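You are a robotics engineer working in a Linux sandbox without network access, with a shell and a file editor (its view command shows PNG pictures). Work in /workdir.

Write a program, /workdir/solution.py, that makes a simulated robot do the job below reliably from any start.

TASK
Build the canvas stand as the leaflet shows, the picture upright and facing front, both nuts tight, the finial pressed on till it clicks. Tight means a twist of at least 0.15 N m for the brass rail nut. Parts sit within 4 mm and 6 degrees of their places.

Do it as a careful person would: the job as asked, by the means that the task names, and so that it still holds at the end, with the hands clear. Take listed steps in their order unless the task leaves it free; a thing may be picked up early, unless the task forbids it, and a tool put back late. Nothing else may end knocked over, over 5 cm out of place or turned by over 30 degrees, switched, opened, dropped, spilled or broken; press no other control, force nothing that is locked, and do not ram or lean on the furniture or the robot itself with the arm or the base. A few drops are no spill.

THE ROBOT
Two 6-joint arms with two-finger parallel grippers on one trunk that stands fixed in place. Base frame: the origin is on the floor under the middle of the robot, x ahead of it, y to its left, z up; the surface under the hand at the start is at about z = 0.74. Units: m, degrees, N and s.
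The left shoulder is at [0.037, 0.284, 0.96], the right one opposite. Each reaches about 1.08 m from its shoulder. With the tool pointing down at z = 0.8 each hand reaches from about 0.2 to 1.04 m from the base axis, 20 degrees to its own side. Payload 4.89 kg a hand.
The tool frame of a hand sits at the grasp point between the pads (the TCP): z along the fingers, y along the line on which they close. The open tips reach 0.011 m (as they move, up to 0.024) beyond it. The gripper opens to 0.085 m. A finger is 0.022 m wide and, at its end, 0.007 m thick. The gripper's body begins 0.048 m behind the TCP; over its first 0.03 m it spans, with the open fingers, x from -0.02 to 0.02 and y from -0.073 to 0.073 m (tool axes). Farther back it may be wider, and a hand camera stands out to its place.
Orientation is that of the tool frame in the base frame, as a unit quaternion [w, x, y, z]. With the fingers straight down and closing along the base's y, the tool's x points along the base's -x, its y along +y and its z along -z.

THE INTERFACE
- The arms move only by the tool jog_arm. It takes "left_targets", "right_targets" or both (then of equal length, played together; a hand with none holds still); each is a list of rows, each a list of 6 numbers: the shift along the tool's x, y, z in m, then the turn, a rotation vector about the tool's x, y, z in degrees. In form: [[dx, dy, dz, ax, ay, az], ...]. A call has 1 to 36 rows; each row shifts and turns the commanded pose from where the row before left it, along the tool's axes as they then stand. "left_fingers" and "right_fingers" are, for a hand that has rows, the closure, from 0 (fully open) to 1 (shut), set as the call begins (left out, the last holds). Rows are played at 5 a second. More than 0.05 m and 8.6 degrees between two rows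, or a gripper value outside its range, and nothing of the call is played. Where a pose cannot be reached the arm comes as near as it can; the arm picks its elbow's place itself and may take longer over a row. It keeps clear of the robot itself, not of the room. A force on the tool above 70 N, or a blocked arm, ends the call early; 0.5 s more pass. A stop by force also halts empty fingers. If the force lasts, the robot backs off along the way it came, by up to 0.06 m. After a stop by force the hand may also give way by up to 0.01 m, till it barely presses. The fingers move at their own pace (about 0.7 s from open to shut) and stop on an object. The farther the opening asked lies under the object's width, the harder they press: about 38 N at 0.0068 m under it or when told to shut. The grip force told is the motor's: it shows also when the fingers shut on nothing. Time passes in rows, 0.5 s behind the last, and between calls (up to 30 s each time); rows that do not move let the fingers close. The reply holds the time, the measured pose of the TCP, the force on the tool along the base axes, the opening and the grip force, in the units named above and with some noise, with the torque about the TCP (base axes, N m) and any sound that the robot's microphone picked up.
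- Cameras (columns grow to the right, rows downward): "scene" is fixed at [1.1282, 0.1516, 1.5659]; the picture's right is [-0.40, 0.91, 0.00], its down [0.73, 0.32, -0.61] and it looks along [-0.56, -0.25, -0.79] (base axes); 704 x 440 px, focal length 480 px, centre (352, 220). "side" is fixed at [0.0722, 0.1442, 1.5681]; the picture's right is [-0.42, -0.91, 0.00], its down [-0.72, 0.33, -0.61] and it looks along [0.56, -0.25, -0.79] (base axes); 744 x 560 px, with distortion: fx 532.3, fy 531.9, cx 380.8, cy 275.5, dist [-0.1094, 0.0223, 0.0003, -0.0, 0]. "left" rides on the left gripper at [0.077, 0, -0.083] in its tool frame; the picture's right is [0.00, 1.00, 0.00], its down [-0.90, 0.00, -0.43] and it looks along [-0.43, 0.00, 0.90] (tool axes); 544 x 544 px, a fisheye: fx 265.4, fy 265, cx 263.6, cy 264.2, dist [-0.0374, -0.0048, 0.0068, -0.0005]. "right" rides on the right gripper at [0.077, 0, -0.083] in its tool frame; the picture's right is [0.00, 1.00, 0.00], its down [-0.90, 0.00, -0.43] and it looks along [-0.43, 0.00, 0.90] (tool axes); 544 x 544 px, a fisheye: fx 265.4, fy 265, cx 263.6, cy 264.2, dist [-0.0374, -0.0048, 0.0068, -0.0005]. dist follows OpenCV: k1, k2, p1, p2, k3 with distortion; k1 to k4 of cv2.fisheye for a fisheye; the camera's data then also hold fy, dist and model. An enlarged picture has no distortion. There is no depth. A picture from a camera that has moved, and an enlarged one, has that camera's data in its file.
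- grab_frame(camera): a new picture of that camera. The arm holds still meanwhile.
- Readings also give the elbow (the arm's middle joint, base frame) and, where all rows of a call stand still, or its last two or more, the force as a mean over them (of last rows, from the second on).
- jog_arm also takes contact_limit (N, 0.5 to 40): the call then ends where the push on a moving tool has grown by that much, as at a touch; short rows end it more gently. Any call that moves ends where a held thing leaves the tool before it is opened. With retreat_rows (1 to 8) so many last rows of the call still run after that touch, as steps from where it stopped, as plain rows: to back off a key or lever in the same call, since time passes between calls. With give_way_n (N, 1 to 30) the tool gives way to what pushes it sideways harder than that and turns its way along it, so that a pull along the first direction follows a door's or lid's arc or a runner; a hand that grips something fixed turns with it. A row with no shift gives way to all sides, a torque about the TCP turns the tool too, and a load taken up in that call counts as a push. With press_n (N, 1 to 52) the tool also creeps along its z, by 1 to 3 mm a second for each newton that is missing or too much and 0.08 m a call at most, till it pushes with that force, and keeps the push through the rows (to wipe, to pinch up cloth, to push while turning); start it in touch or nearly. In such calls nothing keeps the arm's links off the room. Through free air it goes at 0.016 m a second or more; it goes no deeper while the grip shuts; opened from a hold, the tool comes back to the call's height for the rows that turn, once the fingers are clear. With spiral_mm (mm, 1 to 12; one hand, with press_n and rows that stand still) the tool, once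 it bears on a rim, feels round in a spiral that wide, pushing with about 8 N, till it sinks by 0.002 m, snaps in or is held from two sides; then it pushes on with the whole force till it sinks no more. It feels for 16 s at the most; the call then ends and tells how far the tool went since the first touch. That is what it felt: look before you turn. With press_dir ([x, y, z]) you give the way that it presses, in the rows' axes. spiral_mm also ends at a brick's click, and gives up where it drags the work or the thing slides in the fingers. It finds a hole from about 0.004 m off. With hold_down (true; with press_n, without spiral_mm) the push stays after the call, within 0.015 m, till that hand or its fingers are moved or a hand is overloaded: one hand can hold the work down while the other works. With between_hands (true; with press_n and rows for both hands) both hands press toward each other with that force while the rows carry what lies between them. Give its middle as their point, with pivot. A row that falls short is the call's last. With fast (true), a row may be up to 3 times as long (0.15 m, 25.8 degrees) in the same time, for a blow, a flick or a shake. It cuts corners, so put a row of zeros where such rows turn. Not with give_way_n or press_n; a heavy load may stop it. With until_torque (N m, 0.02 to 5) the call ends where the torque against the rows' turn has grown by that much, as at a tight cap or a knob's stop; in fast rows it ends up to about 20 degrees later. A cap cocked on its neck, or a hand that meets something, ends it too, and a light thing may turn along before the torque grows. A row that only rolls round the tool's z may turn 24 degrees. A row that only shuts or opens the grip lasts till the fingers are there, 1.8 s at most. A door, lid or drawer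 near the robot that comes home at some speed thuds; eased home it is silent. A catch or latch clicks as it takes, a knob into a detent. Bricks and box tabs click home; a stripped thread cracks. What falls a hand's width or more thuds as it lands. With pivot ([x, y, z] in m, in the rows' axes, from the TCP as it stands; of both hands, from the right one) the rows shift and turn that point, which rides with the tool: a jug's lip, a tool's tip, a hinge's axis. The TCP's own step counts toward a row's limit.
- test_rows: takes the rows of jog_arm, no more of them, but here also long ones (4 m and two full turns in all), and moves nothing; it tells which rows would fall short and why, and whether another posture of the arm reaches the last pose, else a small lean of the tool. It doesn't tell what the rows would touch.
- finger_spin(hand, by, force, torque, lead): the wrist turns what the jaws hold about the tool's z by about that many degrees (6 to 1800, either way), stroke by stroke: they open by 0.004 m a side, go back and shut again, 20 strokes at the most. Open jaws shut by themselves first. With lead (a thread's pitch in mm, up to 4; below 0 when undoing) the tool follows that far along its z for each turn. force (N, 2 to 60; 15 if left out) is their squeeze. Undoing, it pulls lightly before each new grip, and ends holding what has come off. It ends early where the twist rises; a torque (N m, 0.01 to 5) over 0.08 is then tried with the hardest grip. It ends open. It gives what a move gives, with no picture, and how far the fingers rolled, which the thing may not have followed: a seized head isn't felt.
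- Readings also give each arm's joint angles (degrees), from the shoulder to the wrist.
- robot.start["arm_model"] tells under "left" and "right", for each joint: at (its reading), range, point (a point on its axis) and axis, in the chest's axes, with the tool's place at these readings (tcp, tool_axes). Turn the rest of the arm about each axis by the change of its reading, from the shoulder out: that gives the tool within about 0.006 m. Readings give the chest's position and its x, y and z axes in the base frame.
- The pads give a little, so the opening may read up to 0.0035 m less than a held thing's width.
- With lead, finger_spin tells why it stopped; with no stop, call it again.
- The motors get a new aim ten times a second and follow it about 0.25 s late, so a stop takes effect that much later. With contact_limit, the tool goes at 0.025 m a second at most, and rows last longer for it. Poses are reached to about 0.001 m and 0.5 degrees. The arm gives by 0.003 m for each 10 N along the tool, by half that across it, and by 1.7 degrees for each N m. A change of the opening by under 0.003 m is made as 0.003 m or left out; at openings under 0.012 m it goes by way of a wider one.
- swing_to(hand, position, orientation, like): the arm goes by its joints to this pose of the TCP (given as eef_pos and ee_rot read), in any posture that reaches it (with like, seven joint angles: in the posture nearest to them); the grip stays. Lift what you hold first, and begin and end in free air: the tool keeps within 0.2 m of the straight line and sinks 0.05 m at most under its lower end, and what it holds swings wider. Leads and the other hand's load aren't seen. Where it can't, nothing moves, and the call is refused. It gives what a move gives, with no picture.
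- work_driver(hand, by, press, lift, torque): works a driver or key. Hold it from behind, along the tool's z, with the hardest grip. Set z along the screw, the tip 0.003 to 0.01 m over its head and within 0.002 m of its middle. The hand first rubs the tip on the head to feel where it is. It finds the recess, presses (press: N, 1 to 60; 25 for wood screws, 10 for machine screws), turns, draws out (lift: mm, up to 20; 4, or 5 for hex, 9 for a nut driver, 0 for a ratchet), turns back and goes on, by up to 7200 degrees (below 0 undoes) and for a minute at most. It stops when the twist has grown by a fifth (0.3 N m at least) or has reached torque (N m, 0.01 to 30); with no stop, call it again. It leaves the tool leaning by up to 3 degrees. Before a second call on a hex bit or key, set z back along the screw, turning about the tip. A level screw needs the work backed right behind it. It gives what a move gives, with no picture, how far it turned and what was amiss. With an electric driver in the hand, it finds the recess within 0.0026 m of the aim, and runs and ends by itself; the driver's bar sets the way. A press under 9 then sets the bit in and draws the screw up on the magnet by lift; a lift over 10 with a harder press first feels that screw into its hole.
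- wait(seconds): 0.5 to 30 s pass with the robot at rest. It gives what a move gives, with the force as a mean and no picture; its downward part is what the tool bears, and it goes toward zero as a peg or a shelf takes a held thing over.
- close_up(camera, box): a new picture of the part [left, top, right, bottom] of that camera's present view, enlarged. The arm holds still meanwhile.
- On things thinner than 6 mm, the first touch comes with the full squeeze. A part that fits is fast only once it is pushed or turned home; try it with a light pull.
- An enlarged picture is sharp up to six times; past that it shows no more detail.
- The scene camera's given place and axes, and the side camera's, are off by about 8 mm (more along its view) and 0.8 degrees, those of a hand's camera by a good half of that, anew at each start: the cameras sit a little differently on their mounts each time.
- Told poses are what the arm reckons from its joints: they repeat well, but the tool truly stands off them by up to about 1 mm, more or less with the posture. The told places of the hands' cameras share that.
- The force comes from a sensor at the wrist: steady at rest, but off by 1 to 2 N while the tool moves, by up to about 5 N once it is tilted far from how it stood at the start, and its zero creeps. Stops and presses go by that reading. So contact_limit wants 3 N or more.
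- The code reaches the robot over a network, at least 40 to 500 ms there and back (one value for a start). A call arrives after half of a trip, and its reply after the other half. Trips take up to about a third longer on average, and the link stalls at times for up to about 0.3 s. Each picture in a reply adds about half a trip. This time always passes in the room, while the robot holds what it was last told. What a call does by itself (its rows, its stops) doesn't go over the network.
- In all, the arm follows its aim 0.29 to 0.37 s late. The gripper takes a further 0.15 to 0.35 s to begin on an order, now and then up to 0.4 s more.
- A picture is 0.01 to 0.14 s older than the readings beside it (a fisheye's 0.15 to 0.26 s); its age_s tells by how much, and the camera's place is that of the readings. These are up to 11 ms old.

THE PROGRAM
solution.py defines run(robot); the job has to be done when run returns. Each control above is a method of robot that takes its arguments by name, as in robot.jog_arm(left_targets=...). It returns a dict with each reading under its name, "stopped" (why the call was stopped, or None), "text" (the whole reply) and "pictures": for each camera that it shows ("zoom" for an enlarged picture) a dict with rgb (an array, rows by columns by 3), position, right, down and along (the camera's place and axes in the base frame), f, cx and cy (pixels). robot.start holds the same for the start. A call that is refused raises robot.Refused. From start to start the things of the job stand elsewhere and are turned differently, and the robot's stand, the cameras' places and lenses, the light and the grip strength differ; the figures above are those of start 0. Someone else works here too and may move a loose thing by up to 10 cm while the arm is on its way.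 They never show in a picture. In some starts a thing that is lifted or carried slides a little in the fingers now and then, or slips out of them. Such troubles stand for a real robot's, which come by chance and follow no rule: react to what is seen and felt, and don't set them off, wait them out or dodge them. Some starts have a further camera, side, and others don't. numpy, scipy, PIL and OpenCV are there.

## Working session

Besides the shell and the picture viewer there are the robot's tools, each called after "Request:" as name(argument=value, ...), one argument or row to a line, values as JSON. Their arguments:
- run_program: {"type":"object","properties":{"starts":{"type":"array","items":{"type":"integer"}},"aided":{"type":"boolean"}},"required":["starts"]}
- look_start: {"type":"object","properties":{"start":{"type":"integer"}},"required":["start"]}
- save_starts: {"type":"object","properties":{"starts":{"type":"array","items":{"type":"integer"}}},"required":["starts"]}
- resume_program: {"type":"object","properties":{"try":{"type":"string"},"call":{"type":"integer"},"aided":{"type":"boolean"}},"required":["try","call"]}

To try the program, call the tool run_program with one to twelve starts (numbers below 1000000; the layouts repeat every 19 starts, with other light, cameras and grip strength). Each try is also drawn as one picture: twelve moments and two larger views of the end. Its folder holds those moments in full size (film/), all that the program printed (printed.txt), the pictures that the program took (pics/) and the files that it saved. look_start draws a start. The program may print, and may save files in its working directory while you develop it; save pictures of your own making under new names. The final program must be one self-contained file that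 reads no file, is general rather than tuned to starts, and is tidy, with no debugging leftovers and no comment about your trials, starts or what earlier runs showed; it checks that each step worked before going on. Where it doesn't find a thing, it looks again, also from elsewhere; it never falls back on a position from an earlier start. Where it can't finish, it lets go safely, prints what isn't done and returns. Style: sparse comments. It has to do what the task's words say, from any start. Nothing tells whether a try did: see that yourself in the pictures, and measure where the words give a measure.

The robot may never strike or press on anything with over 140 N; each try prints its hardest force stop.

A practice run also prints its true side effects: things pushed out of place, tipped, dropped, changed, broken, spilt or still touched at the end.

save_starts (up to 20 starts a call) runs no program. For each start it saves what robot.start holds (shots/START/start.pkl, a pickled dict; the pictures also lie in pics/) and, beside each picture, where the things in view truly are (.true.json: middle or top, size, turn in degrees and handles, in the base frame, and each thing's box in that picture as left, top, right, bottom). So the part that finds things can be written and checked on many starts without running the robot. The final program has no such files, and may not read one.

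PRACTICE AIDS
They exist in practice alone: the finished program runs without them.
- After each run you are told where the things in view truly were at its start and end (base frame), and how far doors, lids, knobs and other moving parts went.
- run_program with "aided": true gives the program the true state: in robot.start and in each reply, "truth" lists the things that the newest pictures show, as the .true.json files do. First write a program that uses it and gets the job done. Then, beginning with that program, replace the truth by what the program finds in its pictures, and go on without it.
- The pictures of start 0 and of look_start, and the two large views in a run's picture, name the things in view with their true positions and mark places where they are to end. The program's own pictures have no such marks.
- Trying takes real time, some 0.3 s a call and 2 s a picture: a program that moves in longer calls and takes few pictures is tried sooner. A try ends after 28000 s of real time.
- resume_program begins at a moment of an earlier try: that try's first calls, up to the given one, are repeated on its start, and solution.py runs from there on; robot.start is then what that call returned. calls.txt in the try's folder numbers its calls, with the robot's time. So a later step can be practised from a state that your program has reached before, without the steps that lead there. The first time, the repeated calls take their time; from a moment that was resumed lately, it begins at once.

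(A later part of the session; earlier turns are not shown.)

```bash
cd /workdir; cat src/a_geometry.py src/b_parts.py
```

```text
"""Builds the canvas stand. Lengths are in mm, angles in degrees, poses are 4 x 4 matrices."""
import itertools
from collections import namedtuple
from contextlib import contextmanager
from functools import lru_cache

import cv2
import numpy as np
from scipy.linalg import eigh
from scipy.sparse.csgraph import shortest_path
from scipy.spatial.transform import Rotation

inv, norm = np.linalg.inv, np.linalg.norm
X, Y, Z = np.eye(3)
SAME = np.eye(4)


class Trouble(Exception):
    """A step did not work."""


class Slipped(Trouble):
    """The part is not in the fingers."""


class NoWay(Trouble):
    """An arm has no free way."""


class Missing(Trouble):
    """A part is not where it was."""


# Geometry

def unit(v):
    return v / norm(v, axis=-1, keepdims=True)


def moved(T, v):
    T = np.array(T)
    T[..., :3, 3] += v
    return T


def shift(x, y, z):
    return moved(SAME, (x, y, z))


def backed(T, distance):
    return T @ shift(0, 0, -distance)


def twist(v):
    """The pose for a shift and a rotation vector; also for rows of them."""
    v = np.asarray(v, float)
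    T = np.tile(SAME, v.shape[:-1] + (1, 1))
    T[..., :3, :3] = Rotation.from_rotvec(v[..., 3:], degrees=True).as_matrix()
    return moved(T, v[..., :3])


def turn(x, y, z):
    return twist((0, 0, 0, x, y, z))


def offset(A, B):
    """The shift and the rotation vector from A to B, in A's axes."""
    D = inv(A) @ B
    return np.r_[D[:3, 3], Rotation.from_matrix(D[:3, :3]).as_rotvec(degrees=True)]


def frame(origin, z, y):
    z = unit(np.asarray(z, float))
    x = unit(np.cross(y, z))
    return np.r_[np.c_[x, np.cross(z, x), z, origin], [[0, 0, 0, 1]]]


def carry(T, points):
    return np.asarray(points, float) @ T[:3, :3].T + T[:3, 3]


def about(axis, angles):
    c, s = np.cos(np.radians(angles)), np.sin(np.radians(angles))
    i, j = (axis + 1) % 3, (axis + 2) % 3
    R = np.tile(np.eye(3), (len(c), 1, 1))
    R[:, i, i], R[:, i, j], R[:, j, i], R[:, j, j] = c, -s, s, c
    return R


def heading(azimuth, elevation=0):
    a, e = np.radians([azimuth, elevation])
    return np.array([np.cos(a) * np.cos(e), np.sin(a) * np.cos(e), np.sin(e)])


class Solid(namedtuple('Solid', 'T half round')):
    """A box, or a cylinder along its z."""

    def at(self, T):
        return Solid(T @ self.T, self.half, self.round)

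    def corners(self):
        if self.round:
            return carry(self.T, [self.half * (heading(a) + s * Z) for a in range(0, 360, 45) for s in (-1, 1)])
        return carry(self.T, self.half * list(itertools.product((-1, 1), repeat=3)))

    def balls(self):
        r = self.half.min()
        axes = [np.linspace(r - h, h - r, 1 + int(np.ceil(2 * (h - r) / max(12, 1.3 * r)))) for h in self.half]
        inner = np.array(list(itertools.product(*axes)))
        if self.round:
            inner = inner[norm(inner[:, :2], axis=1) <= self.half[0] - r + 2]
        return np.r_[np.c_[carry(self.T, inner), np.full(len(inner), r)], np.pad(self.corners(), ((0, 0), (0, 1)))]

    def distance(self, points):
        d = np.abs((points - self.T[:3, 3]) @ self.T[:3, :3])
        if self.round:
            d = np.stack([np.hypot(d[..., 0], d[..., 1]), d[..., 2]], -1) - self.half[1:]
        else:
            d = d - self.half
        return norm(np.maximum(d, 0), axis=-1) + np.minimum(d.max(-1), 0)

    def entry(self, eye, points, grow=0):
        """At which share of its way to each point a ray from the eye meets the solid."""
        o, d, half = (eye - self.T[:3, 3]) @ self.T[:3, :3], (points - eye) @ self.T[:3, :3] + 1e-9, self.half + grow
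        ends = (-half - o) / d, (half - o) / d
        enter, leave = np.minimum(*ends).max(1), np.maximum(*ends).min(1)
        if self.round:
            a = (d[:, :2] ** 2).sum(1)
            mid = -(d[:, :2] @ o[:2]) / a
            span = np.sqrt(np.maximum(mid ** 2 - (o[:2] @ o[:2] - half[0] ** 2) / a, 0))
            enter, leave = np.maximum(enter, mid - span), np.minimum(leave, mid + span)
        return np.where((enter < leave) & (leave > 0), enter, np.inf)


def box(xs, ys, zs, T=SAME):
    ends = np.array([xs, ys, zs], float)
    return Solid(T @ shift(*ends.mean(1)), np.abs(ends[:, 1] - ends[:, 0]) / 2, False)


def rod(a, b, r):
    a, b = np.array([a, b], float)
    return Solid(frame((a + b) / 2, b - a, [0.31, 0.87, 0.38]), np.array([r, r, norm(b - a) / 2]), True)


def ball(centre, radius):
    return centre + radius * np.r_[np.eye(3), -np.eye(3)]


def patch(centre, half):
    return np.array([centre + half * heading(a) for a in range(0, 360, 45)])


def grid(area, pitch):
    xs, ys = (np.arange(-h, h + 0.1, pitch) for h in area.half[:2])
    return carry(area.T, np.stack(np.meshgrid(xs, ys, [0.0]), -1).reshape(-1, 3))


def some(rows, count):
    return rows[np.linspace(0, len(rows) - 1, min(len(rows), count)).astype(int)]


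def clearance(solids, points, radii, cap=30.0):
    """For each row of balls, the smallest gap to the solids."""
    gaps = np.full(points.shape[:2], cap)
    bounds = np.float32([sign * points[..., k] - radii - cap for sign in (1, -1) for k in range(3)])
    extremes = bounds.min(2), bounds.min(1)
    for solid in solids:
        span = np.abs(solid.T[:3, :3]) @ solid.half
        limits = np.float32(np.r_[span + solid.T[:3, 3], span - solid.T[:3, 3]])[:, None]
        rows, balls = (np.flatnonzero((e < limits).all(0)) for e in extremes)
        if len(rows) and len(balls):
            i, j = np.nonzero((bounds[:, rows][:, :, balls] < limits[..., None]).all(0))
            i, j = rows[i], balls[j]
            gaps[i, j] = np.minimum(gaps[i, j], solid.distance(points[i, j]) - radii[j])
    return gaps.min(1)


class Body:
    """A pose relative to a parent."""

    def __init__(self, T, parent=None):
        self.T, self.parent = T, parent

    def chain(self, tools):
        parent = tools.get(self.parent, self.parent)
        links = parent.chain(tools) if parent else []
        return links + [(self, links[-1][1] @ self.T if links else self.T)]

    @property
    def pose(self):
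        return self.chain({})[-1][1]

    def put(self, pose, parent):
        self.T, self.parent = inv(parent.pose) @ pose, parent
# The hand and the parts: the edges that a camera sees, their solids, how they can lie and how they can be gripped

BEAM = shift(0, 32.1, 51.7) @ turn(-10, 0, 0)
SPAN, MORTISE, PLATE, OPENING = 82.0, 30.0, 16.0, 8
PEG_LEVEL, LEDGE_LEVEL, RAIL_LEVEL, CLAMP_LEVEL, MAST_LEVEL = 52.5, 60.0, 185.0, 256.0, 288.0
ALONG_X, ALONG_Y = frame((0, 0, 0), X, Z), frame((0, 0, 0), -Y, Z)
Grip = namedtuple('Grip', 'T width cost rank', defaults=[0])


def fingertip(width):
    return np.sqrt(57.5 ** 2 - (min(width, 86) / 2 - 5.5) ** 2) - 33


def gripper(width):
    """The hand's solids in the tool frame, the camera last."""
    w, tip, solids = width / 2, fingertip(width), []
    for s in (1, -1):
        solids += [box((-11, 11), (s * w, s * (w + 7)), (tip - 37.5, tip)),
                   box((-7.5, 7.5), (s * (w + 7), s * (w + 13.5)), (tip - 43, tip - 7))]
        root, heel, knee = (w + 7, tip - 43), (w + 26, tip - 49), (58, -65 - width / 4)
        for a, b, wide, thick in ((root, heel, 13.5, 7), (heel, knee, 13.5, 9), (knee, (30, -92), 13.5, 9),
                                  (root, (13, -80), 19.5, 7)):
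            a, b = np.array([(0, s * a[0], a[1]), (0, s * b[0], b[1])])
            solids.append(box((-wide, wide), (-thick, thick), (-3, norm(b - a) + 3), frame(a, b - a, np.cross(b - a, X))))
    return solids + [box((-21, 21), (-23, 23), (-88, -48)), box((-21, 21), (-44, 44), (-112, -71)),
                     rod(-205 * Z, -102 * Z, 40), box((-58, -25), (-19, 19), (-124, -82)),
                     box((28, 72), (-13, 13), (-130, -106)), box((65, 103), (-14, 14), (-117, -82))]


@lru_cache(64)
def gripper_balls(width):
    """Balls that fill the hand, with a reserve everywhere but at the fingers' ends."""
    return np.concatenate([s.balls() + [0, 0, 0, 3 * (s.T[2, 3] < -20)] for s in gripper(width)])


def rectangle(w, d, x=0, y=0):
    return [(x - w / 2, y - d / 2), (x + w / 2, y - d / 2), (x + w / 2, y + d / 2), (x - w / 2, y + d / 2)]


def circle(r, x=0, y=0, sides=16):
    return [(x, y) + heading(a)[:2] * r / np.cos(np.pi / sides) for a in np.arange(sides) * 360 / sides]


class Shape:
    def __init__(self, name, spins=1, warm=True):
        """spins is how often the part repeats about its z, 0 for a round one."""
        self.name, self.spins, self.warm = name, spins, warm
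        self.edges, self.solids, self.grips = [], [], []

    def line(self, a, b, n1, n2, T=SAME, smooth=False, count=None):
        a, b = np.array([a, b], float)
        count = count or int(np.clip(norm(b - a) / 2, 1, 24))
        axes = np.array([unit(b - a), n1, n2]) @ T[:3, :3].T
        for t in (np.arange(count) + 0.7) / (count + 0.4):
            self.edges.append(np.r_[carry(T, a + (b - a) * t), axes.ravel(), smooth])

    def rim(self, outline, z, up=1, T=SAME, hole=False):
        for a, b in zip(outline, outline[1:] + outline[:1]):
            side = up * Z if hole else unit(np.array([b[1] - a[1], a[0] - b[0], 0.0]))
            self.line([*a, z], [*b, z], up * Z, side, T)

    def hole(self, outline, z0, z1, T=SAME):
        self.rim(outline, z0, -1, T, True)
        self.rim(outline, z1, 1, T, True)

    def loft(self, sections, T=SAME):
        """A body through pairs of an outline and a height."""
        self.rim(*sections[0], -1, T)
        self.rim(*sections[-1], 1, T)
        rings = [np.c_[outline, np.full(len(outline), z)] for outline, z in sections]
        for lower, upper in zip(rings, rings[1:]):
            sides = unit(np.cross(np.roll(lower, -1, 0) - lower, upper - lower))
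            for edge in zip(lower, upper, sides, np.roll(sides, 1, 0)):
                self.line(*edge, T)

    def prism(self, outline, z0, z1, T=SAME):
        self.loft([(outline, z0), (outline, z1)], T)

    def lathe(self, profile):
        below = None
        for (r0, z0), (r1, z1) in zip(profile, profile[1:]):
            slope = np.degrees(np.arctan2(r0 - r1, z1 - z0))
            for a in range(0, 360, 15):
                start, count = heading(a) * r0 + z0 * Z, int(np.clip((z1 - z0) / 2, 1, 6))
                if r1:
                    self.line(start, heading(a) * r1 + z1 * Z, heading(a - 7.5, slope), heading(a + 7.5, slope), SAME, True, count)
                if below is not None:
                    self.line(start, heading(a + 15) * r0 + z0 * Z, heading(a + 7.5, below), heading(a + 7.5, slope), SAME, True, 1)
            below = slope

    def drum(self, r, z0, z1):
        self.lathe([(r, z0), (r, z1)])
        outline = circle(r, sides=16 if r < 10 else 24)
        self.rim(outline, z0, -1)
        self.rim(outline, z1, 1)
        self.solids.append(rod(z0 * Z, z1 * Z, r))

    def grip(self, point, across, down, width, tilts, cost=0.0):
        """The fingers come along down, tilted about across, and reach as far as point."""
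        for tilt, side in itertools.product(tilts, (1, -1)):
            T = frame(point, down, across) @ turn(0, tilt, 0)
            corner = -11 * np.clip(tilt / 30, -1, 1)
            rise = (11 - abs(corner)) * abs(np.sin(np.radians(tilt)))
            T = moved(T @ shift(-corner, 0, -fingertip(width)), -rise * np.asarray(down)) @ turn(0, 0, 90 - 90 * side)
            self.grips.append(Grip(T, width, cost(T) if callable(cost) else cost + abs(tilt) / 45))

    def flip(self, centre, across, width, up, then):
        """Adds grips for a part that lies with up upward: to lift it, and to lay it down again with then upward."""
        hand = gripper_balls(width + OPENING)
        for angle, side in itertools.product((-20, 0, 20, 35, 45, 55), (0, 180)):
            back = np.cos(np.radians(angle)) * up + np.sin(np.radians(angle)) * then
            T = frame(centre, across * (back @ across) - back, across) @ turn(0, 0, side) @ shift(0, 0, 8 - fingertip(width))
            floors = (up, then)[:1 + (angle > 30)]
            for floor in floors:
                tips = carry(T, np.c_[rectangle(22, width + 22), [fingertip(width)] * 4])
                T = moved(T, max((self.corners @ floor).min() + 1.5 - (tips @ floor).min(), 0) * floor)
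            if clearance(self.solids, carry(T, hand[None, :, :3]), hand[:, 3])[0] > 1:
                cost = 3 + min(abs(angle), abs(angle - 45)) / 30
                self.grips += [Grip(spin @ T, width, cost, self.rank(floors[-1])) for spin in self.turns]

    def nearest(self, up):
        return np.argmax([(self.turns[:, :3, :3] @ rest[2, :3] @ up).max() for rest in self.rests])

    def rank(self, up):
        """How many regrips it takes to turn the part the right way up."""
        return self.ranks[self.nearest(up)]

    def finish(self, *ranks):
        """Each rank lists directions that may point up when the part lies loose."""
        self.turns = np.array([turn(0, 0, a) for a in range(0, 360, 360 // (self.spins or 24))])
        self.edges = np.array(self.edges)
        inside = np.min([s.distance(self.edges[:, :3]) for s in self.solids], 0) < -1
        self.edges = np.random.default_rng(0).permutation(self.edges[~inside])
        self.balls = np.concatenate([s.balls() for s in self.solids])
        self.corners = np.concatenate([s.corners() for s in self.solids])
        self.middle = (self.corners.min(0) + self.corners.max(0)) / 2
        self.radius = norm(self.corners - self.middle, axis=1).max()
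        self.rests, self.ranks = [], [k for k, ups in enumerate(ranks) for _ in ups]
        for up in itertools.chain(*ranks):
            T = inv(frame(self.middle, up, Y if abs(up[1]) < 0.5 else Z))
            self.rests.append(shift(0, 0, -carry(T, self.corners)[:, 2].min()) @ T)
        return self


def foot_shape():
    s = Shape('foot')
    s.rim(rectangle(215.6, 179.4), 15.2)
    s.prism(rectangle(204, 33.5), -38, 0, BEAM)
    for x, w, d in ((-SPAN, 18.4, 14.4), (0, 22.5, 12.5), (SPAN, 18.4, 14.4)):
        s.rim(rectangle(w, d, x), 0, 1, BEAM, True)
    s.rim(circle(30.3, 0, -56.1, 32), 24)
    s.rim(circle(24.5, 0, -56.1, 32), 24, hole=True)
    s.solids = [box((-108, 108), (-90, 90), (0, PLATE)), box((-102, 102), (-16.75, 16.75), (-38, 0), BEAM)]
    s.solids += [box((24.5, 29.5), (-11, 11), (PLATE, 24), shift(0, -56.1, 0) @ turn(0, 0, a)) for a in range(0, 360, 45)]
    return s.finish([Z])


def bar_shape(name, w, d, taper, level, neck, pin, top, holds):
    s = Shape(name, 2)
    s.loft([(rectangle(2 * w - 4, 2 * d - 4), 0), (rectangle(2 * w, 2 * d), 2), (rectangle(2 * w, 2 * d), taper), (rectangle(*neck), level)])
    s.lathe([(pin, level + 1), (pin, top - 2)])
    s.rim(circle(pin - 1, sides=8), top)
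    s.solids = [box((-w, w), (-d, d), (2, taper)), box((2 - w, w - 2), (2 - d, d - 2), (0, 4)),
                box(*np.outer(neck, (-0.5, 0.5)), (taper - 2, level)), rod(level * Z, top * Z, pin)]
    for (across, down, width, depth), side, (k, z) in itertools.product(
            ((X, Y, 2 * w, d), (Y, X, 2 * d, w)), (1, -1), enumerate(holds)):
        # The camera should look toward the end that goes in.
        s.grip(z * Z + side * down * (depth - 2), across, side * down, width, (0, 15, -15, 30, -30, 45, -45),
               lambda T: 0.25 * k + 0.8 * (T[2, 0] > 0) + 1.5 * abs(T[2, 2] + 0.5))
    return s


def upright_shape():
    s = bar_shape('upright', 9, 7, 176, RAIL_LEVEL, (12, 8), 2.9, 210, (110, 135, 90, 160, 50))
    s.hole(circle(3.22, 0, PEG_LEVEL, 8), -7, 7, ALONG_Y)
    return s.finish([Y, X])


def mast_shape():
    return bar_shape('mast', 11, 6, 280, MAST_LEVEL, (17, 7), 3, 298, (222, 240, 260, 150, 100, 55)).finish([Y, X])


def peg_shape():
    s = Shape('peg', 0)
    s.drum(7.5, 0, 18)
    s.lathe([(3, 19), (3, 34.5)])
    s.rim(circle(1.8, sides=8), 37)
    s.solids.append(rod(18 * Z, 37 * Z, 3))
    for a in range(0, 360, 15):
        side, across = heading(a), heading(a + 90)
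        for tilt in (55, 47):
            s.grip(1.3 * Z + side * (6.2 - 22 * np.cos(np.radians(tilt))), across, -Z, 15, [-tilt])
        for tilt, cost in ((0, 0), (15, 0), (30, 0.6), (45, 0.3), (55, 0.3)):
            corner = 11 * min(tilt / 30, 1)
            s.grip(6.2 * side + (15.2 - (11 + corner) * np.cos(np.radians(tilt))) * Z, across, side, 15, [-tilt], cost)
    return s.finish([Z, X])


def ledge_shape():
    s = Shape('ledge')
    s.prism([(-41, 0), (16, 0), (16, 16), (-34.5, 16), (-34.5, 23), (-41, 23)], -104, 104, ALONG_X)
    for x, w, d in ((-SPAN, 19.2, 15.2), (0, 23.2, 13.2), (SPAN, 19.2, 15.2)):
        s.hole(rectangle(w, d, x), 0, 16)
    s.solids = [box((-104, 104), (-41, 16), (0, 16)), box((-104, 104), (-41, -34.5), (14, 23))]
    for x in (0, 20, -20):
        s.grip((x, -37.75, 16.6), Y, -Z, 6.5, [0], 0.5 + abs(x) / 30)
        s.grip((x, -12.5, 3), Y, -Z, 57, (0, 20, -20), abs(x) / 30)
    over = unit(np.array([0, -7, -50.5]))
    s.finish([Z], [X, -X], [over, Y, -Y])
    for end in (X, -X):
        s.flip((0, -12.5, 9), Y, 57, end, Z)
        s.flip((0, -12.5, 9), Y, 57, over, end)
        s.flip((0, 4, 8), Z, 16, Y, end)
        s.flip((0, -37, 11.5), Z, 23, -Y, end)
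    return s


def rail_shape():
    s = Shape('rail', 2)
    s.prism(rectangle(200, 28), 0, 14)
    for outline in (circle(3.6, -SPAN, 0, 8), rectangle(23, 13.1), circle(3.6, SPAN, 0, 8)):
        s.hole(outline, 0, 14)
    s.solids = [box((-100, 100), (-14, 14), (0, 14))]
    for x in (0, 25, -25, 50, -50, 75, -75):
        s.grip((x, 0, 2), Y, -Z, 28, (0, 15, -15, 30, -30, 45, -45), abs(x) / 40)
    s.finish([Z], [X], [Y])
    s.flip(s.middle, Y, 28, X, Z)
    for end in (X, -X):
        s.flip(s.middle, Z, 14, Y, end)
    return s


def tumbler(s, width):
    """Finishes a round part that may also lie on its side or on its head."""
    s.finish([Z], [X], [-Z])
    s.flip(s.middle, Y, width, X, Z)
    s.flip(s.middle, Y, width, -Z, X)
    return s


def nut_shape():
    s = Shape('nut', 0)
    s.drum(13.25, 3.6, 15)
    s.lathe([(7, 0), (7, 3.6)])
    s.rim(circle(7), 0, -1)
    s.hole(circle(3.1, sides=12), 0, 15)
    s.solids.append(rod(0 * Z, 4 * Z, 7))
    for a in range(0, 180, 15):
        s.grip(4 * Z, heading(a), -Z, 26.3, [0])
        s.grip(3 * Z, heading(a), -Z, 26.3, (20, -20, 40, -40))
    return tumbler(s, 26.3)


def canvas_shape():
    s = Shape('canvas')
    s.prism(rectangle(130, 16), 0, 180)
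    s.edges = [e for e in s.edges if e[2] > 0 or abs(e[0]) > 42]
    s.solids = [box((-65, 65), (-8, 8), (0, 180))]
    for x in (36, -36, 46, -46):
        s.grip((x, 0, 157), Y, -Z, 16, (0, 20, -20, 40, -40), abs(x) / 40)
    s.finish([Z])
    s.rests[0] = shift(0, 0, 8) @ s.rests[0]
    return s


def block_shape():
    s = Shape('block')
    s.solids = [box((-40, 40), (-35, 35), (0, 8)), box((-40, 40), (9, 22), (8, 32)), box((-40, 40), (-22, -9), (8, 32))]
    s.rim(rectangle(80, 70), 8)
    return s.finish([Z])


def clamp_shape():
    s = Shape('clamp')
    s.prism([(-41, -7), (-35, -7), (-35, 0), (9, 0), (9, -7), (15, -7), (15, 18), (-41, 18)], -26, 26, ALONG_X)
    s.hole(rectangle(23.2, 13.2), 0, 18)
    s.solids = [box((-26, 26), (-41, 15), (0, 18)), box((-26, 26), (-41, -35), (-7, 2)), box((-26, 26), (9, 15), (-7, 2))]
    s.grip((0, -6, 3), X, -Z, 52, (0, 15, -15, 30, -30))
    s.grip((0, -13, 0), Y, -Z, 56, (0, 15, -15, 30, -30), 0.3)
    s.finish([Z], [X, -X, Y, -Y], [-Z])
    for side, across, width in ((X, Y, 56), (-X, Y, 56), (Y, X, 52), (-Y, X, 52)):
        s.flip((0, -13, 9), across, width, side, Z)
        s.flip((0, -13, 9), across, width, -Z, side)
    return s


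def pot_shape():
    s = Shape('pot', 0, False)
    s.drum(22.5, 0, 50)
    s.rim(circle(20.5, sides=24), 50, hole=True)
    for a in range(0, 180, 15):
        s.grip(25 * Z, heading(a), -Z, 45, (0, 20, -20, 40, -40))
        s.grip(38 * Z, heading(a), -Z, 45, (0, 10, -10), 0.5)
    return tumbler(s, 45)


def finial_shape():
    s = Shape('finial', 0)
    s.lathe([(12.1, 0), (12.1, 16.5), (9.5, 21.5), (5, 23.5), (0, 24)])
    s.rim(circle(12.1, sides=24), 0, -1)
    s.solids = [rod(0 * Z, 16.5 * Z, 12.1), rod(12 * Z, 22.5 * Z, 7.2)]
    for a in range(0, 180, 15):
        s.grip(3 * Z, heading(a), -Z, 24.2, (0, 20, -20, 40, -40))
    return tumbler(s, 24.2)


def leaflet_shape():
    s = Shape('leaflet', 1, False)
    board = shift(0, -96.5, 0) @ turn(60.5, 0, 0)
    s.rim(rectangle(420, 306, 0, 153), 0, 1, board)
    for x in (-101, 0, 101):
        s.line((x, 10, 0), (x, 274, 0), Z, Z, board, count=16)
    for y in (98, 186, 274):
        s.line((-201, y, 0), (201, y, 0), Z, Z, board)
    s.solids = [box((-210, 210), (0, 306), (-40, 0), board), box((-210, 210), (30, 96.5), (0, 225))]
    s.finish([Z])
    s.rests[0] = SAME
    return s


SHAPES = {s.name: s for s in (foot_shape(), leaflet_shape(), canvas_shape(), block_shape(), ledge_shape(), mast_shape(),
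                              rail_shape(), upright_shape(), clamp_shape(), pot_shape(), nut_shape(), finial_shape(),
                              peg_shape())}


class Thing(Body):
    def __init__(self, shape, T, parent):
        super().__init__(T, parent)
        self.shape, self.seat = shape, None
        self.settle()

    def settle(self):
        """Notes how the part lies: its upward direction, the height of its middle, and whether something props it up."""
        self.up, self.level = self.T[2, :3], carry(self.T, self.shape.middle)[2]
        self.perched = abs(self.level - carry(self.shape.rests[self.shape.nearest(self.up)], self.shape.middle)[2]) > 1.5

    def solids(self, pose=None):
        pose = self.pose if pose is None else pose
        return [s.at(pose) for s in self.shape.solids]

    def surface(self, point, way):
        """Where the line from a point within leaves the part."""
        far = point + 500 * way
        return far - 500 * way * min(1, *(s.entry(far, point[None])[0] for s in self.solids()))

    @property
    def middle(self):
        return carry(self.pose, self.shape.middle)
```

```bash
cd /workdir; cat src/c_arm.py
```

```text
# The arms: kinematics, clearance, routes and moves

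DOWN = np.diag([-1.0, 1, -1])
MOUNT = frame((76.8, 0, -83), heading(180, 64.5), -heading(0, 25.5))
JOINT_RANGE = np.array([[-55, 72], [-70, 105], [10, 158], [-58, 265], [12, 168], [-170, 170]])
JOINT_LEVER = np.array([12, 12, 8, 5, 5, 3])
LINK_RADII = np.array([62, 58, 62, 48, 42, 42, 42])


class Arm(Body):
    def __init__(self, cell, name, side):
        super().__init__(SAME)
        self.cell, self.name, self.side = cell, name, side
        self.lens = Body(MOUNT, self)
        self.fisheye = cell.robot.start['pictures'][name]
        self.held, self.grasp, self.source, self.trim, self.bumps = None, None, None, SAME, []
        self.base = np.array([60.0, 420 * side, 960])
        self.read(cell.robot.start)
        self.rest, self.trail = np.array([-35.0, 0, 75, 75, 90, 0]), [self.q]

    def read(self, reply):
        w, x, y, z = reply[self.name + '_ee_rot']
        self.T = shift(*np.multiply(reply[self.name + '_eef_pos'], 1000))
        self.T[:3, :3] = Rotation.from_quat([x, y, z, w]).as_matrix()
        self.T = self.T @ self.trim
        self.q = np.delete(reply[self.name + '_joint angles'], 2)
        self.width = reply[self.name + '_gripper_width'] * 1000
        self.squeeze = reply[self.name + '_grasp_force']
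        self.force = np.array(reply[self.name + '_ft_force'])

    def posture(self, q):
        """The tool poses and the ends of the links for rows of joint angles."""
        q, s = np.atleast_2d(q), self.side
        pan = about(2, -s * q[:, 0])
        out = s * pan[:, :, 1]
        elbow = self.base + 425 * (pan @ about(1, q[:, 1]))[:, :, 2]
        wrist = elbow + 392 * (pan @ about(1, q[:, 1] + q[:, 2]))[:, :, 2]
        F = pan @ about(1, q[:, 1] + q[:, 2] - q[:, 3])
        knuckle = wrist - 134 * out
        hand = knuckle + 100 * F[:, :, 0]
        T = np.tile(SAME, (len(q), 1, 1))
        T[:, :3, :3] = F @ about(0, s * (q[:, 4] - 90)) @ about(2, s * q[:, 5]) @ DOWN
        z = T[:, :3, 2]
        T[:, :3, 3] = hand + 242 * z
        links = [(self.base - 165 * out, self.base + out), (self.base - 138 * out, elbow - 138 * out),
                 (elbow - 165 * out, elbow + 15 * out), (elbow, wrist), (wrist + 25 * out, knuckle),
                 (knuckle - 25 * F[:, :, 0], hand), (hand - 30 * z, hand + 40 * z)]
        return T, np.moveaxis(np.array(links), 2, 0)

    def solve(self, T):
        """Rows of joint angles for tool poses, NaN where there are none."""
        T, s = np.reshape(T, (-1, 4, 4)), self.side
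        hand = T[:, :3, 3] - 242 * T[:, :3, 2] - self.base
        with np.errstate(invalid='ignore'):
            pan = np.degrees(np.arctan2(hand[:, 1], hand[:, 0]) + np.arcsin(s * 134 / norm(hand[:, :2], axis=1)))
            back = about(2, -pan)
            R, hand = back @ T[:, :3, :3] @ DOWN, (back @ hand[:, :, None])[:, :, 0]
            pitch = np.arctan2(R[:, 0, 2], R[:, 2, 2])
            x, z = hand[:, 0] - 100 * np.cos(pitch), hand[:, 2] + 100 * np.sin(pitch)
            bend = np.arccos((x ** 2 + z ** 2 - 425 ** 2 - 392 ** 2) / (2 * 425 * 392))
            lean = np.arctan2(x, z) - np.arctan2(392 * np.sin(bend), 425 + 392 * np.cos(bend))
            q = np.c_[-s * pan, np.degrees(np.c_[lean, bend, lean + bend - pitch,
                                                 np.pi / 2 - s * np.arcsin(np.clip(R[:, 1, 2], -1, 1)),
                                                 s * np.arctan2(R[:, 1, 0], R[:, 1, 1])])]
            q[:, 3] = (q[:, 3] + 77) % 360 - 77
            q[~((q >= JOINT_RANGE[:, 0]) & (q <= JOINT_RANGE[:, 1])).all(1)] = np.nan
        return q

    def solids(self, q=None, width=None):
        T, links = self.posture(self.q if q is None else q)
        rods = [rod(a - 0.7 * r * unit(b - a), b + 0.7 * r * unit(b - a), r) for (a, b), r in zip(links[0], LINK_RADII)]
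        return rods + [s.at(self.T if q is None else T[0]) for s in gripper(self.width if width is None else width)]

    def bulk(self, q=None):
        """What the other arm has to keep out of."""
        load = self.held.solids(self.posture(self.q if q is None else q)[0][0] @ self.held.T) if self.held else []
        return [Solid(s.T, s.half + 22, s.round) for s in self.solids(q) + load]

    def outline(self):
        """Balls that fill the hand and what it holds."""
        balls = gripper_balls(round(self.width))
        if self.held:
            load = self.held.shape.balls
            return np.r_[balls, np.c_[carry(self.held.T, load[:, :3]), load[:, 3]]]
        return balls

    def room(self, q, balls, solids):
        """The gap to the solids, less a reserve for the links; far below zero for rows without a posture."""
        q = np.atleast_2d(q)
        gaps, ok = np.full(len(q), -99.0), np.isfinite(q).all(1)
        if not ok.any():
            return gaps
        T, links = self.posture(q[ok])
        hand = balls[:, :3] @ T[:, :3, :3].transpose(0, 2, 1) + T[:, None, :3, 3]
        spots = [(k, t) for k, n in enumerate((0, 10, 5, 12, 6, 5, 4)) for t in np.linspace(0.2 * (k == 1), 1, n)]
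        k, t = np.array(spots).T
        k = k.astype(int)
        arm = links[:, k, 0] + t[:, None] * (links[:, k, 1] - links[:, k, 0])
        gap = clearance(solids, np.concatenate([hand, arm], 1), np.r_[balls[:, 3], LINK_RADII[k] + 10])
        for k in range(4):
            a, d = links[:, k, :1], links[:, k, 1:] - links[:, k, :1]
            rel = hand[:, ::3] - a
            rel -= d * np.clip((rel * d).sum(2, keepdims=True) / (d * d).sum(2, keepdims=True), 0, 1)
            gap = np.minimum(gap, (norm(rel, axis=2) - balls[::3, 3]).min(1) - LINK_RADII[k] - 30)
        gaps[ok] = np.min([gap] + [norm((q[ok] - bump) * JOINT_LEVER, axis=1) - 50 for bump in self.bumps], 0)
        return gaps

    def effort(self, q):
        """Grows near the ends of the joints' ranges."""
        spare = np.minimum(q - JOINT_RANGE[:, 0], JOINT_RANGE[:, 1] - q)
        return (np.maximum(1 - spare / 18, 0) ** 2).sum(-1)

    def route(self, goal):
        """Straight legs through the joints' space, as roomy as they can be had."""
        balls, solids = self.outline(), self.cell.obstacles(self.held) + self.cell.other(self).bulk()
        ends = np.array([self.q, goal])
        slack = self.room(ends, balls, solids)

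        def free(q):
            away = norm((q[:, None] - ends) * JOINT_LEVER, axis=2)
            return self.room(q, balls, solids) >= np.minimum((slack - 2 + 0.08 * away).min(1), margin)

        def between(a, b):
            return np.linspace(a, b, 2 + int(norm((b - a) * JOINT_LEVER) / 12))

        lifted = self.solve([backed(moved(T, up * Z), back) for T in self.posture(ends)[0]
                             for up in (0, 50, 130, 250) for back in (0, 60, 150) if up or back])
        rng = np.random.default_rng(0)
        for count, margin in ((0, 20), (30, 20), (30, 12), (150, 12), (150, 7)):
            mix = rng.dirichlet((0.6, 0.6, 0.6), count) @ np.r_[ends, [self.rest]]
            near = moved(self.posture(ends)[0][:, None] @ twist(rng.normal(0, (70, 70, 70, 18, 18, 30), (count, 6))), 60 * Z)
            nodes = np.r_[lifted, self.trail[-10:], [self.rest], self.solve(near), np.clip(rng.normal(mix, 18), *JOINT_RANGE.T)]
            nodes = np.r_[ends, nodes[free(nodes)]]
            p = self.posture(nodes)[0][:, :3, 3]
            steps = np.abs(nodes[:, None] - nodes)
            cost = np.maximum(norm(p[:, None] - p, axis=2) / 42, steps.max(2) / 8) + steps.sum(2) / 60 + 1.5
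            proven = set()
            for _ in range(60 + 2 * count):
                before = shortest_path(cost, indices=1, return_predecessors=True)[1]
                if before[0] < 0:
                    break
                path = [0]
                while path[-1] != 1:
                    path.append(before[path[-1]])
                for i, j in zip(path, path[1:]):
                    if (i, j) not in proven and not free(between(nodes[i], nodes[j])).all():
                        cost[i, j] = cost[j, i] = 0
                        break
                    proven.add((i, j))
                else:
                    return [between(nodes[i], nodes[j]) for i, j in zip(path, path[1:])]
        raise NoWay('no free way for the %s arm' % self.name)

    def call(self, tool, **arguments):
        reply = self.cell.call(tool, **arguments)
        if self.held and reply['stopped'] and 'contact_limit' not in arguments:
            self.cell.call('wait', seconds=0.5)
        if self.held and (self.width < self.grasp.width - 4.5 or self.squeeze < 4):
            self.held.put(self.held.pose, self.cell.table)
            self.held = None
            raise Slipped('the part left the fingers')
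        return reply

    def play(self, poses, **options):
        """Goes through the poses, a row each, and tells whether it was stopped."""
        rows = [(offset(a, b) * np.repeat([0.001, 1], 3)).tolist() for a, b in zip([self.T] + poses, poses)]
        return any(self.call('jog_arm', **{self.name + '_targets': rows[i:i + 36]}, **options)['stopped']
                   for i in range(0, len(rows), 36))

    def line(self, goal, step=25, settle=0, **options):
        v = offset(self.T, goal)
        count = int(np.ceil(max(norm(v[:3]) / step, norm(v[3:]) / min(7, step / 2), 1)))
        return self.play([self.T @ twist(v * k / count) for k in range(1, count + 1)] + [goal] * settle, **options)

    def nudge(self, v, step=25, **options):
        return self.line(moved(self.T, v), step, **options)

    def travel(self, q, settle=2):
        if not np.isfinite(q).all():
            raise Trouble('a place is beyond the %s arm' % self.name)
        for _ in range(2):
            if np.abs(self.q - q).max() < 1:
                return
            poses = [self.T]
            for leg in self.route(q):
                fine = self.posture(np.linspace(leg[0], leg[-1], 2 * len(leg)))[0]
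                for T, ahead in zip(fine, fine[1:]):
                    v = offset(poses[-1], ahead)
                    if norm(v[:3]) > 46 or norm(v[3:]) > 8.3:
                        poses.append(T)
                poses += [fine[-1]] * 2
                self.trail.append(leg[0])
            if self.play(poses[1:] + poses[-1:] * (settle - 1)) or norm(self.force) > 17:
                self.bumps.append(self.q)
                reached = np.argmin([norm(offset(self.T, T)) for T in poses])
                for T in poses[:reached][:-6:-1]:
                    self.line(T)
                raise Trouble('the %s arm met something on its way' % self.name)
        if np.abs(self.q - q).max() > 3:
            raise Trouble('the %s arm did not get where it was sent' % self.name)

    def window(self, points):
        """The box of the fisheye picture whose enlargement shows the points."""
        p = carry(inv(self.lens.pose), points)
        xy = np.clip(p[:, :2] / np.maximum(p[:, 2:], 0.3 * norm(p[:, :2], axis=1, keepdims=True)), -1.4, 1.4)
        half = np.clip(np.ptp(xy, axis=0).max() / 2, 0.18, 1.1)
        middle = np.clip((xy.min(0) + xy.max(0)) / 2, half - 1.4, 1.4 - half)
        corners, c = middle + half * np.array([[[-1, -1], [-1, 1], [1, -1], [1, 1]]]), self.fisheye
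        K = np.array([[c['f'], 0, c['cx']], [0, c['fy'], c['cy']], [0, 0, 1]])
        u, v = cv2.fisheye.distortPoints(corners, K, np.array(c['dist'], float))[0].T
        edges = u[:2].max(), v[::2].max(), u[2:].min(), v[1::2].min()
        return [int(np.clip(e, 0, size)) for e, size in zip(edges, 2 * c['rgb'].shape[1::-1])]

    def fingers(self, width):
        closure = float(np.clip(1 - width / 85.5, 0, 1))
        self.call('jog_arm', **{self.name + '_targets': [[0] * 6], self.name + '_fingers': closure})
```

```bash
cd /workdir; cat src/d_vision.py
```

```text
# Vision: the parts' edges are matched to enlarged pictures of the hand cameras

Match = namedtuple('Match', 'points across outward miss weight good')
Score = namedtuple('Score', 'share worst count')
UNKNOWN = 0.3


def facing(edges, eye):
    """Which edge samples show from the eye, given in the part's frame; also for rows of eyes."""
    far = norm(eye - edges[:, :3].mean(0), axis=-1, keepdims=True)
    f1, f2 = (eye @ n.T - (n * edges[:, :3]).sum(1) for n in (edges[:, 6:9], edges[:, 9:12]))
    return np.where(edges[:, 12] > 0, (f1 > 0) != (f2 > 0), np.maximum(f1, f2) > 0.15 * far)


def hidden(eye, points, solids, grow):
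    out = np.zeros(len(points), bool)
    if len(points):
        middle = points.mean(0)
        spread, ray = norm(points - middle, axis=1).max(), middle - eye
        for solid in solids:
            rel = solid.T[:3, 3] - eye
            if norm(rel - ray * np.clip(rel @ ray / (ray @ ray), 0, 1)) < spread + norm(solid.half) + 2:
                out |= solid.entry(eye, points, grow) < 1
    return out


class View:
    def __init__(self, arm, picture, tools, hands):
        """tools maps each arm to its tool pose at that moment, and hands lists the robot's solids."""
        self.arm, self.tools, self.hands = arm, tools, hands
        self.told = frame(np.multiply(picture['position'], 1000), picture['along'], picture['down']) @ inv(MOUNT)
        tools[arm].T = self.told
        self.f, self.centre = picture['f'], np.array([picture['cx'], picture['cy']]) - 0.5
        self.rgb = cv2.GaussianBlur(np.asarray(picture['rgb'], np.float32), (0, 0), 1.0)
        self.size = np.array(self.rgb.shape[1::-1])
        self.slopes = [cv2.Sobel(self.rgb, cv2.CV_32F, *d, scale=1 / 8) for d in ((1, 0), (0, 1))]
        self.faint = 0.8 + 2.2 * np.median(norm(self.slopes[0][::3, ::3], axis=2))

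    @property
    def camera(self):
        return self.tools[self.arm].T @ self.arm.lens.T

    def project(self, points):
        p = carry(inv(self.camera), points)
        return self.centre + self.f * p[..., :2] / np.maximum(p[..., 2:], 1e-3)

    def inside(self, uv, border=0):
        return ((uv >= border) & (uv <= self.size - 1 - border)).all(-1)

    def sample(self, image, points, outside=0):
        uv = self.project(points)
        u, v = np.moveaxis(np.clip(uv + 0.5, 0, self.size - 1).astype(int), -1, 0)
        return np.where(self.inside(uv).T, image[v, u].T, outside).T

    def blue(self):
        """Where the picture has the mat's colour."""
        r, g, b = np.moveaxis(self.rgb, 2, 0)
        return (b - r > 0.05 * (r + b + 10)) & (g > r + 0.2 * (b - r)) & (b > g) & (b > 60)

    def visible(self, thing, around):
        T, eye = thing.chain(self.tools)[-1][1], self.camera[:3, 3]
        edges = thing.shape.edges[facing(thing.shape.edges, carry(inv(T), eye))]
        edges = edges[self.inside(self.project(carry(T, edges[:, :3])), 6)]
        points = carry(T, edges[:, :3])
        others = [s for t in around if t is not thing for s in t.solids(t.chain(self.tools)[-1][1])]
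        return edges[~(hidden(eye, points, thing.solids(T), -0.6) | hidden(eye, points, others, 0.3)
                       | hidden(eye, points, self.hands, 1.5))]

    def match(self, T, edges, reach):
        """For each edge sample, the nearest like edge in the picture within reach."""
        points = carry(T, edges[:, :3])
        along = edges[:, 3:6] @ T[:3, :3].T
        across = unit(np.cross(points - self.camera[:3, 3], along))
        uv = self.project(points)
        tangent = unit(self.project(points + 0.1 * along) - uv)
        normal = tangent[:, ::-1] * [1, -1]
        scale = 10 * ((self.project(points + 0.1 * across) - uv) * normal).sum(1)
        span = np.maximum(reach * np.abs(scale), 2.5)[:, None]
        pitch = np.maximum(span / 16, 0.5)
        steps = np.arange(-17, 18) * pitch
        grid = (uv[:, None] + steps[..., None] * normal[:, None]).astype(np.float32)
        gx, gy = (sum(cv2.remap(g, grid + k * tangent[:, None].astype(np.float32), None, cv2.INTER_LINEAR)
                      for k in (-1.5, 0, 1.5)) / 3 for g in self.slopes)
        nx, ny = normal.T[:, :, None, None]
        strength, skew = norm(gx * nx + gy * ny, axis=2), norm(gy * nx - gx * ny, axis=2)
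        a, b, c = strength[:, :-2], strength[:, 1:-1], strength[:, 2:]
        steps = steps[:, 1:-1]
        peak = (b >= a) & (b > c) & (b > self.faint) & (b > 1.6 * skew[:, 1:-1]) & (np.abs(steps) <= span)
        appeal = peak * np.sqrt(np.minimum(b, 12 * self.faint)) * np.exp(-1.2 * (steps / span) ** 2)
        best = np.arange(len(edges)), appeal.argmax(1)
        a, b, c, found = a[best], b[best], c[best], peak[best]
        miss = (steps[best] + 0.5 * pitch[:, 0] * (a - c) / np.minimum(a - 2 * b + c, -1e-6)) * found / scale
        weight = found * np.minimum(b / (3 * self.faint), 1) / (0.3 ** 2 + (0.6 / scale) ** 2)
        outward = np.clip(((edges[:, 6:9] + edges[:, 9:12]) @ T[:3, :3].T * across).sum(1), -1, 1)
        return Match(points, across, outward, miss, weight, found & (np.abs(miss) < np.hypot(0.5, 1.0 / scale)))

    def prepare(self, known):
        """Maps the depth of the known things, and the distance to the edges, by direction, that they don't account for."""
        gx, gy = self.slopes
        xx, yy, xy = (gx * gx).sum(2), (gy * gy).sum(2), (gx * gy).sum(2)
        angle, strength = 0.5 * np.arctan2(2 * xy, xx - yy), np.sqrt(np.hypot(xx - yy, 2 * xy))
        parts = [np.int16(40 * strength * f(angle)) for f in (np.cos, np.sin)]
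        edges, solids = cv2.Canny(*parts, 50 * self.faint, 80 * self.faint, L2gradient=True), list(self.hands)
        for thing in known:
            T = thing.chain(self.tools)[-1][1]
            solids += thing.solids(T)
            shown = self.visible(thing, ())
            ends = [self.project(carry(T, shown[:, :3] + s * shown[:, 3:6])) for s in (-5, 5)]
            cv2.polylines(edges, list(np.stack(ends, 1).round().astype(np.int32)), False, 0, 5)
        pixels = np.stack(np.meshgrid(*(np.arange(1, n + 3, 4) for n in self.size)), -1)
        rays = carry(self.camera, np.pad((pixels.reshape(-1, 2) - self.centre) / self.f, ((0, 0), (0, 1)), constant_values=1))
        self.depth = np.min([s.entry(self.camera[:3, 3], rays) for s in solids], 0).reshape(pixels.shape[:2])
        self.inland = cv2.distanceTransform(np.uint8(self.blue()), cv2.DIST_L2, 3)
        sector = np.degrees(angle) + 90
        self.field = np.array([cv2.distanceTransform(
            np.uint8((edges == 0) | (np.abs((sector - 22.5 * k + 90) % 180 - 90) > 20)), cv2.DIST_L2, 3) for k in range(8)])

    def rate(self, edges, poses, tolerance):
        """For each pose, about the share of the edges that the picture bears out."""
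        edges, M = edges.astype(np.float32), (inv(self.camera) @ poses)[:, :3].astype(np.float32)
        p, t = M[:, :, :3] @ edges[:, :3].T + M[:, :, 3:], M[:, :, :3] @ edges[:, 3:6].T
        depth = np.maximum(p[:, 2], 1)
        x, y = p[:, 0] / depth, p[:, 1] / depth
        sector = np.rint(np.arctan2(t[:, 1] - y * t[:, 2], t[:, 0] - x * t[:, 2]) * (8 / np.pi)).astype(np.int32) % 8
        u, v = (np.rint(c + self.f * w).astype(np.int32) for c, w in zip(self.centre.tolist(), (x, y)))
        i, j = np.clip(v, 0, self.size[1] - 1), np.clip(u, 0, self.size[0] - 1)
        unknown = (i != v) | (j != u) | (depth > self.depth[i // 4, j // 4] + 6)
        worth = np.where(unknown, UNKNOWN, np.maximum(1 - self.field[sector, i, j] * depth / (self.f * tolerance), 0))
        shown = facing(edges, -(M[:, None, :, 3] @ M[:, :, :3])[:, 0])
        return (worth * shown).sum(1) / (np.maximum(shown.sum(1), 0.7 * (edges[:, 12] == 0).sum()) + 1)

    def off_mat(self, points, poses):
        """The poses that put few of the points where the mat shows."""
        misses = np.zeros(len(poses))
        for point in points:
            misses += self.sample(self.inland, poses[:, :3, :3] @ point + poses[:, :3, 3]) > 1.5
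            poses, misses = poses[misses <= 0.25 * len(points)], misses[misses <= 0.25 * len(points)]
        return poses


def cells(points):
    """The indices of 2 mm cells in a map of 2 m square that wraps round."""
    return np.rint(points[..., :2] / 2).astype(np.int32) @ np.int32([1000, 1])


class Relief:
    """The heights of things over the table."""

    def __init__(self, things, level):
        self.heights = np.zeros(1000 ** 2, np.float32)
        for solid in (s for t in things for s in t.solids()):
            points = grid(box(*np.c_[solid.corners().min(0) - 2, solid.corners().max(0) + 2][:2], (level, level)), 2)
            tops = 1e6 * (1 - solid.entry(points[0] + 1e6 * Z, points))
            self.heights[cells(points)] = np.maximum(self.heights[cells(points)], tops)

    def placements(self, shape, rest, spots, yaws, perched):
        """For each yaw, how a part turned like rest comes to lie on the spots; on other things too if perched."""
        balls = np.r_[some(shape.balls[shape.balls[:, 3] > 0], 28), some(shape.balls[shape.balls[:, 3] == 0], 12)]
        points, middle = carry(rest, balls[:, :3]), carry(rest, shape.middle)
        rises = np.array([0, 4, -4, 8, -8, 13, -13, 20, -20, 30, -30, 45, -45])
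        slopes = np.array(list(itertools.product(*(rises[np.abs(rises) < 0.8 * r] / r for r in np.abs(points).max(0)[:2]))))
        tilts = np.array([frame(middle, (-a, -b, 1), Y) for a, b in slopes]) @ shift(*-middle) @ rest
        for yaw in yaws:
            R = turn(0, 0, yaw)
            needs = self.heights[cells(spots)[:, None] + cells(carry(R, points))] - np.float32(points[:, 2] - balls[:, 3]).clip(0)
            raised = needs.max(1) > 2
            poses = [moved(np.tile(R @ rest, ((~raised).sum(), 1, 1)), spots[~raised])]
            if perched:
                needs = np.ascontiguousarray(needs[raised].T)
                lifts = np.array([(needs - np.float32(points[:, :2] @ slope)[:, None]).max(0) for slope in slopes])
                poses.append(moved((R @ tilts)[lifts.argmin(0)], spots[raised] + np.outer(lifts.min(0), Z)))
            yield np.concatenate(poses)


def likeliest(views, shape, edges, poses, tolerance, keep):
    """The poses that the views bear out best, and their ratings."""
    ratings, middles = np.zeros(len(poses)), poses[:, :3, :3] @ shape.middle + poses[:, :3, 3]
    for view in views:
        shown = np.flatnonzero(view.inside(view.project(middles), -shape.radius / 2))
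        for i in range(0, len(shown), 1000):
            ratings[shown[i:i + 1000]] += view.rate(edges, poses[shown[i:i + 1000]], tolerance) - UNKNOWN
    order = np.argsort(-ratings)[:keep]
    return poses[order], ratings[order]


def search(views, shape, rest, spots, relief, perched, pitch):
    """Distinct likely poses, with their ratings, of a part that lies like rest."""
    upward = np.maximum(shape.edges[:, 6:9] @ rest[2, :3], shape.edges[:, 9:12] @ rest[2, :3])
    edges = shape.edges[(upward > 0.3) | (shape.edges[:, 12] > 0) | (carry(rest, shape.edges[:, :3])[:, 2] > 25)]
    core, middles = some(shape.balls[shape.balls[:, 3] > 0, :3], 12), spots + carry(rest, shape.middle)
    inland = np.max([v.sample(v.inland, middles, -1) for v in views], 0)
    spots = spots[(inland >= 0) & (inland < (15 + 25 * perched if shape.warm else np.inf))]
    steps = 1 if not shape.spins and abs(rest[2, 2]) > 0.99 else 4 * int(np.clip(shape.radius / pitch, 6, 45))
    kept, distinct = [], []
    for poses in relief.placements(shape, rest, spots, np.arange(steps) * 360 / steps, perched):
        for view in views * shape.warm:
            poses = view.off_mat(core, poses)
        kept.append(likeliest(views, shape, edges[:40 if shape.spins else 150], poses, 2 * pitch, 5000 // steps)[0])
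    for pose, rating in zip(*likeliest(views, shape, edges, np.concatenate(kept), 1.3 * pitch, 600)):
        marks = carry(pose, [shape.middle + shape.radius / 3 * e for e in (Z, -Z, Y)[:2 + (shape.spins == 1)]])
        if len(distinct) < 12 and all(norm(marks - m, axis=1).max() > 3 * pitch for _, _, m in distinct):
            distinct.append((rating, pose, marks))
    return [found[:2] for found in distinct]


class Knob:
    """Lets a fit move a body about a pivot; sigma holds the likely shifts and turns along the pivot's axes."""

    def __init__(self, body, sigma, pivot=SAME, start=None):
        self.body, self.sigma, self.pivot = body, np.maximum(sigma, 1e-3), pivot
        self.start = body.T if start is None else start

    def value(self):
        return offset(self.start @ self.pivot, self.body.T @ self.pivot)

    def limit(self, times):
        self.body.T = self.start @ self.pivot @ twist(np.clip(self.value(), -times * self.sigma, times * self.sigma)) @ inv(self.pivot)

    def add(self, v):
        self.body.T = self.body.T @ self.pivot @ twist(v) @ inv(self.pivot)


def lying(thing, play=8, lift=0.5, tilt=0.1):
    """The knob of a part that goes on lying as it does."""
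    shape, T = thing.shape, thing.T
    middle = carry(T, shape.middle)
    spin = 0 if not shape.spins and abs(T[2, 2]) > 0.9 else np.degrees(play / shape.radius)
    level = shift(*middle[:2], thing.level) @ turn(*np.degrees(np.cross(T[:3, :3] @ thing.up, Z))) @ shift(*-middle) @ T
    return Knob(thing, [play, play, lift, tilt, tilt, spin], inv(T) @ shift(*middle), level)


def propped(thing, play=3):
    """The knob of a part that lies on something else."""
    shape = thing.shape
    levers = np.array([norm(np.cross(shape.corners - shape.middle, axis), axis=1).max() for axis in (X, Y, Z)])
    return Knob(thing, play * np.r_[1, 1, 1, np.degrees(0.7 / levers) * [1, 1, bool(shape.spins)]], shift(*shape.middle))


def spot(views, knob, span=3):
    """The place of the knob's thing in prepared views, roughly, where it may be too far off for a fit."""
    thing, rng = knob.body, np.random.default_rng(0)
    edges, T = thing.shape.edges[:250], thing.T
    for scale, tolerance in ((span, 6), (span / 4, 3)):
        tried = T @ knob.pivot @ twist(rng.uniform(-scale, scale, (2000, 6)) * knob.sigma) @ inv(knob.pivot)
        parents = [thing.chain(v.tools)[-2][1] for v in views]
        T = tried[np.argmax(sum(v.rate(edges, P @ tried, tolerance) for v, P in zip(views, parents)))]
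    return T


def fit(views, things, knobs, around, reaches=(4, 3, 2, 1.3, 0.9, 0.9)):
    """Turns the knobs till the things' edges lie on the pictures' edges, and scores each thing.

    Each thing may look a little swollen, so that its size in a picture is not taken for its distance.
    """
    columns = {k.body: (slice(6 * i, 6 * i + 6), k) for i, k in enumerate(knobs)}
    sigma = np.concatenate([k.sigma for k in knobs] + [[0.3] * len(things)])
    for n, reach in enumerate(reaches):
        if n % 3 == 0:
            shown = [(v, t, v.visible(t, around)) for v in views for t in things]
        blocks = []
        for view, thing, edges in shown:
            if len(edges) < 3:
                continue
            m = view.match(thing.chain(view.tools)[-1][1], edges, reach)
            J = np.zeros((len(edges), len(sigma)))
            J[:, things.index(thing) - len(things)] = m.outward
            for sign, body in ((1, thing), (-1, view.arm.lens)):
                for link, T in body.chain(view.tools):
                    if link in columns:
                        F = T @ columns[link][1].pivot
                        spin = np.radians(np.cross(m.points - F[:3, 3], m.across))
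                        J[:, columns[link][0]] += sign * np.c_[m.across @ F[:3, :3], spin @ F[:3, :3]]
            blocks.append((J, m.miss, m.weight, m.good, np.full(len(J), things.index(thing))))
        if not blocks:
            return {thing: Score(0, 0, 0) for thing in things}
        J, miss, weight, good, owner = map(np.concatenate, zip(*blocks))
        prior, change = np.concatenate([k.value() for k in knobs] + [[0] * len(things)]), np.zeros(len(sigma))
        for width in (0.7, 0.5, 0.4, 0.3, 0.3):
            w = weight / (1 + ((miss - J @ change) / (width * max(reach, 1.5))) ** 2) ** 2
            change = np.linalg.solve(J.T @ (J * w[:, None]) + np.diag(sigma ** -2), J.T @ (w * miss) - prior / sigma ** 2)
        for where, knob in columns.values():
            knob.add(change[where])
    scores = {}
    for i, thing in enumerate(things):
        mine, worst = owner == i, 1.0
        if thing in columns and (columns[thing][1].sigma > 1.4).any():
            where, knob = columns[thing]
            A = (J[mine, where] * knob.sigma / knob.sigma[:3].max())[:, knob.sigma > 1.4]
            worst = eigh(A[good[mine]].T @ A[good[mine]], A.T @ A + 0.3 * np.eye(A.shape[1]), eigvals_only=True)[0]
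        scores[thing] = Score(good[mine].sum() / (mine.sum() + 8), worst, good[mine].sum())
    return scores


def sure(score):
    return bool(score.share > 0.5 and score.count > 18)


def plain(score):
    """Whether a match is good enough to go by where nothing was expected."""
    return bool(score.share > 0.56 and score.worst > 0.38 and score.count > 20)


def refit(views, knobs, around, starts=()):
    """Fits the first knob's thing from where it is, and, unless that is plainly right, from other starts too."""
    knob, thing = knobs[0], knobs[0].body
    begin, results = [k.body.T for k in knobs], []
    leaps = [thing.T @ knob.pivot @ twist(s * v) @ inv(knob.pivot) for v in np.diag(knob.sigma)[knob.sigma > 1.4] for s in (2, -2)]
    for n, start in enumerate([thing.T, *starts, *leaps]):
        for k, T in zip(knobs, [start] + begin[1:]):
            k.body.T = T
        score = fit(views, [thing], knobs, around)[thing]
        results.append((score.share + 0.3 * min(score.worst, 0.5) + 0.05 * (n == 0), score, [k.body.T for k in knobs]))
        if score.share > 0.7 and score.worst > 0.5:
            break
    _, score, ends = max(results, key=lambda r: r[0])
    for k, T in zip(knobs, ends if sure(score) else begin):
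        k.body.T = T
    return score
```

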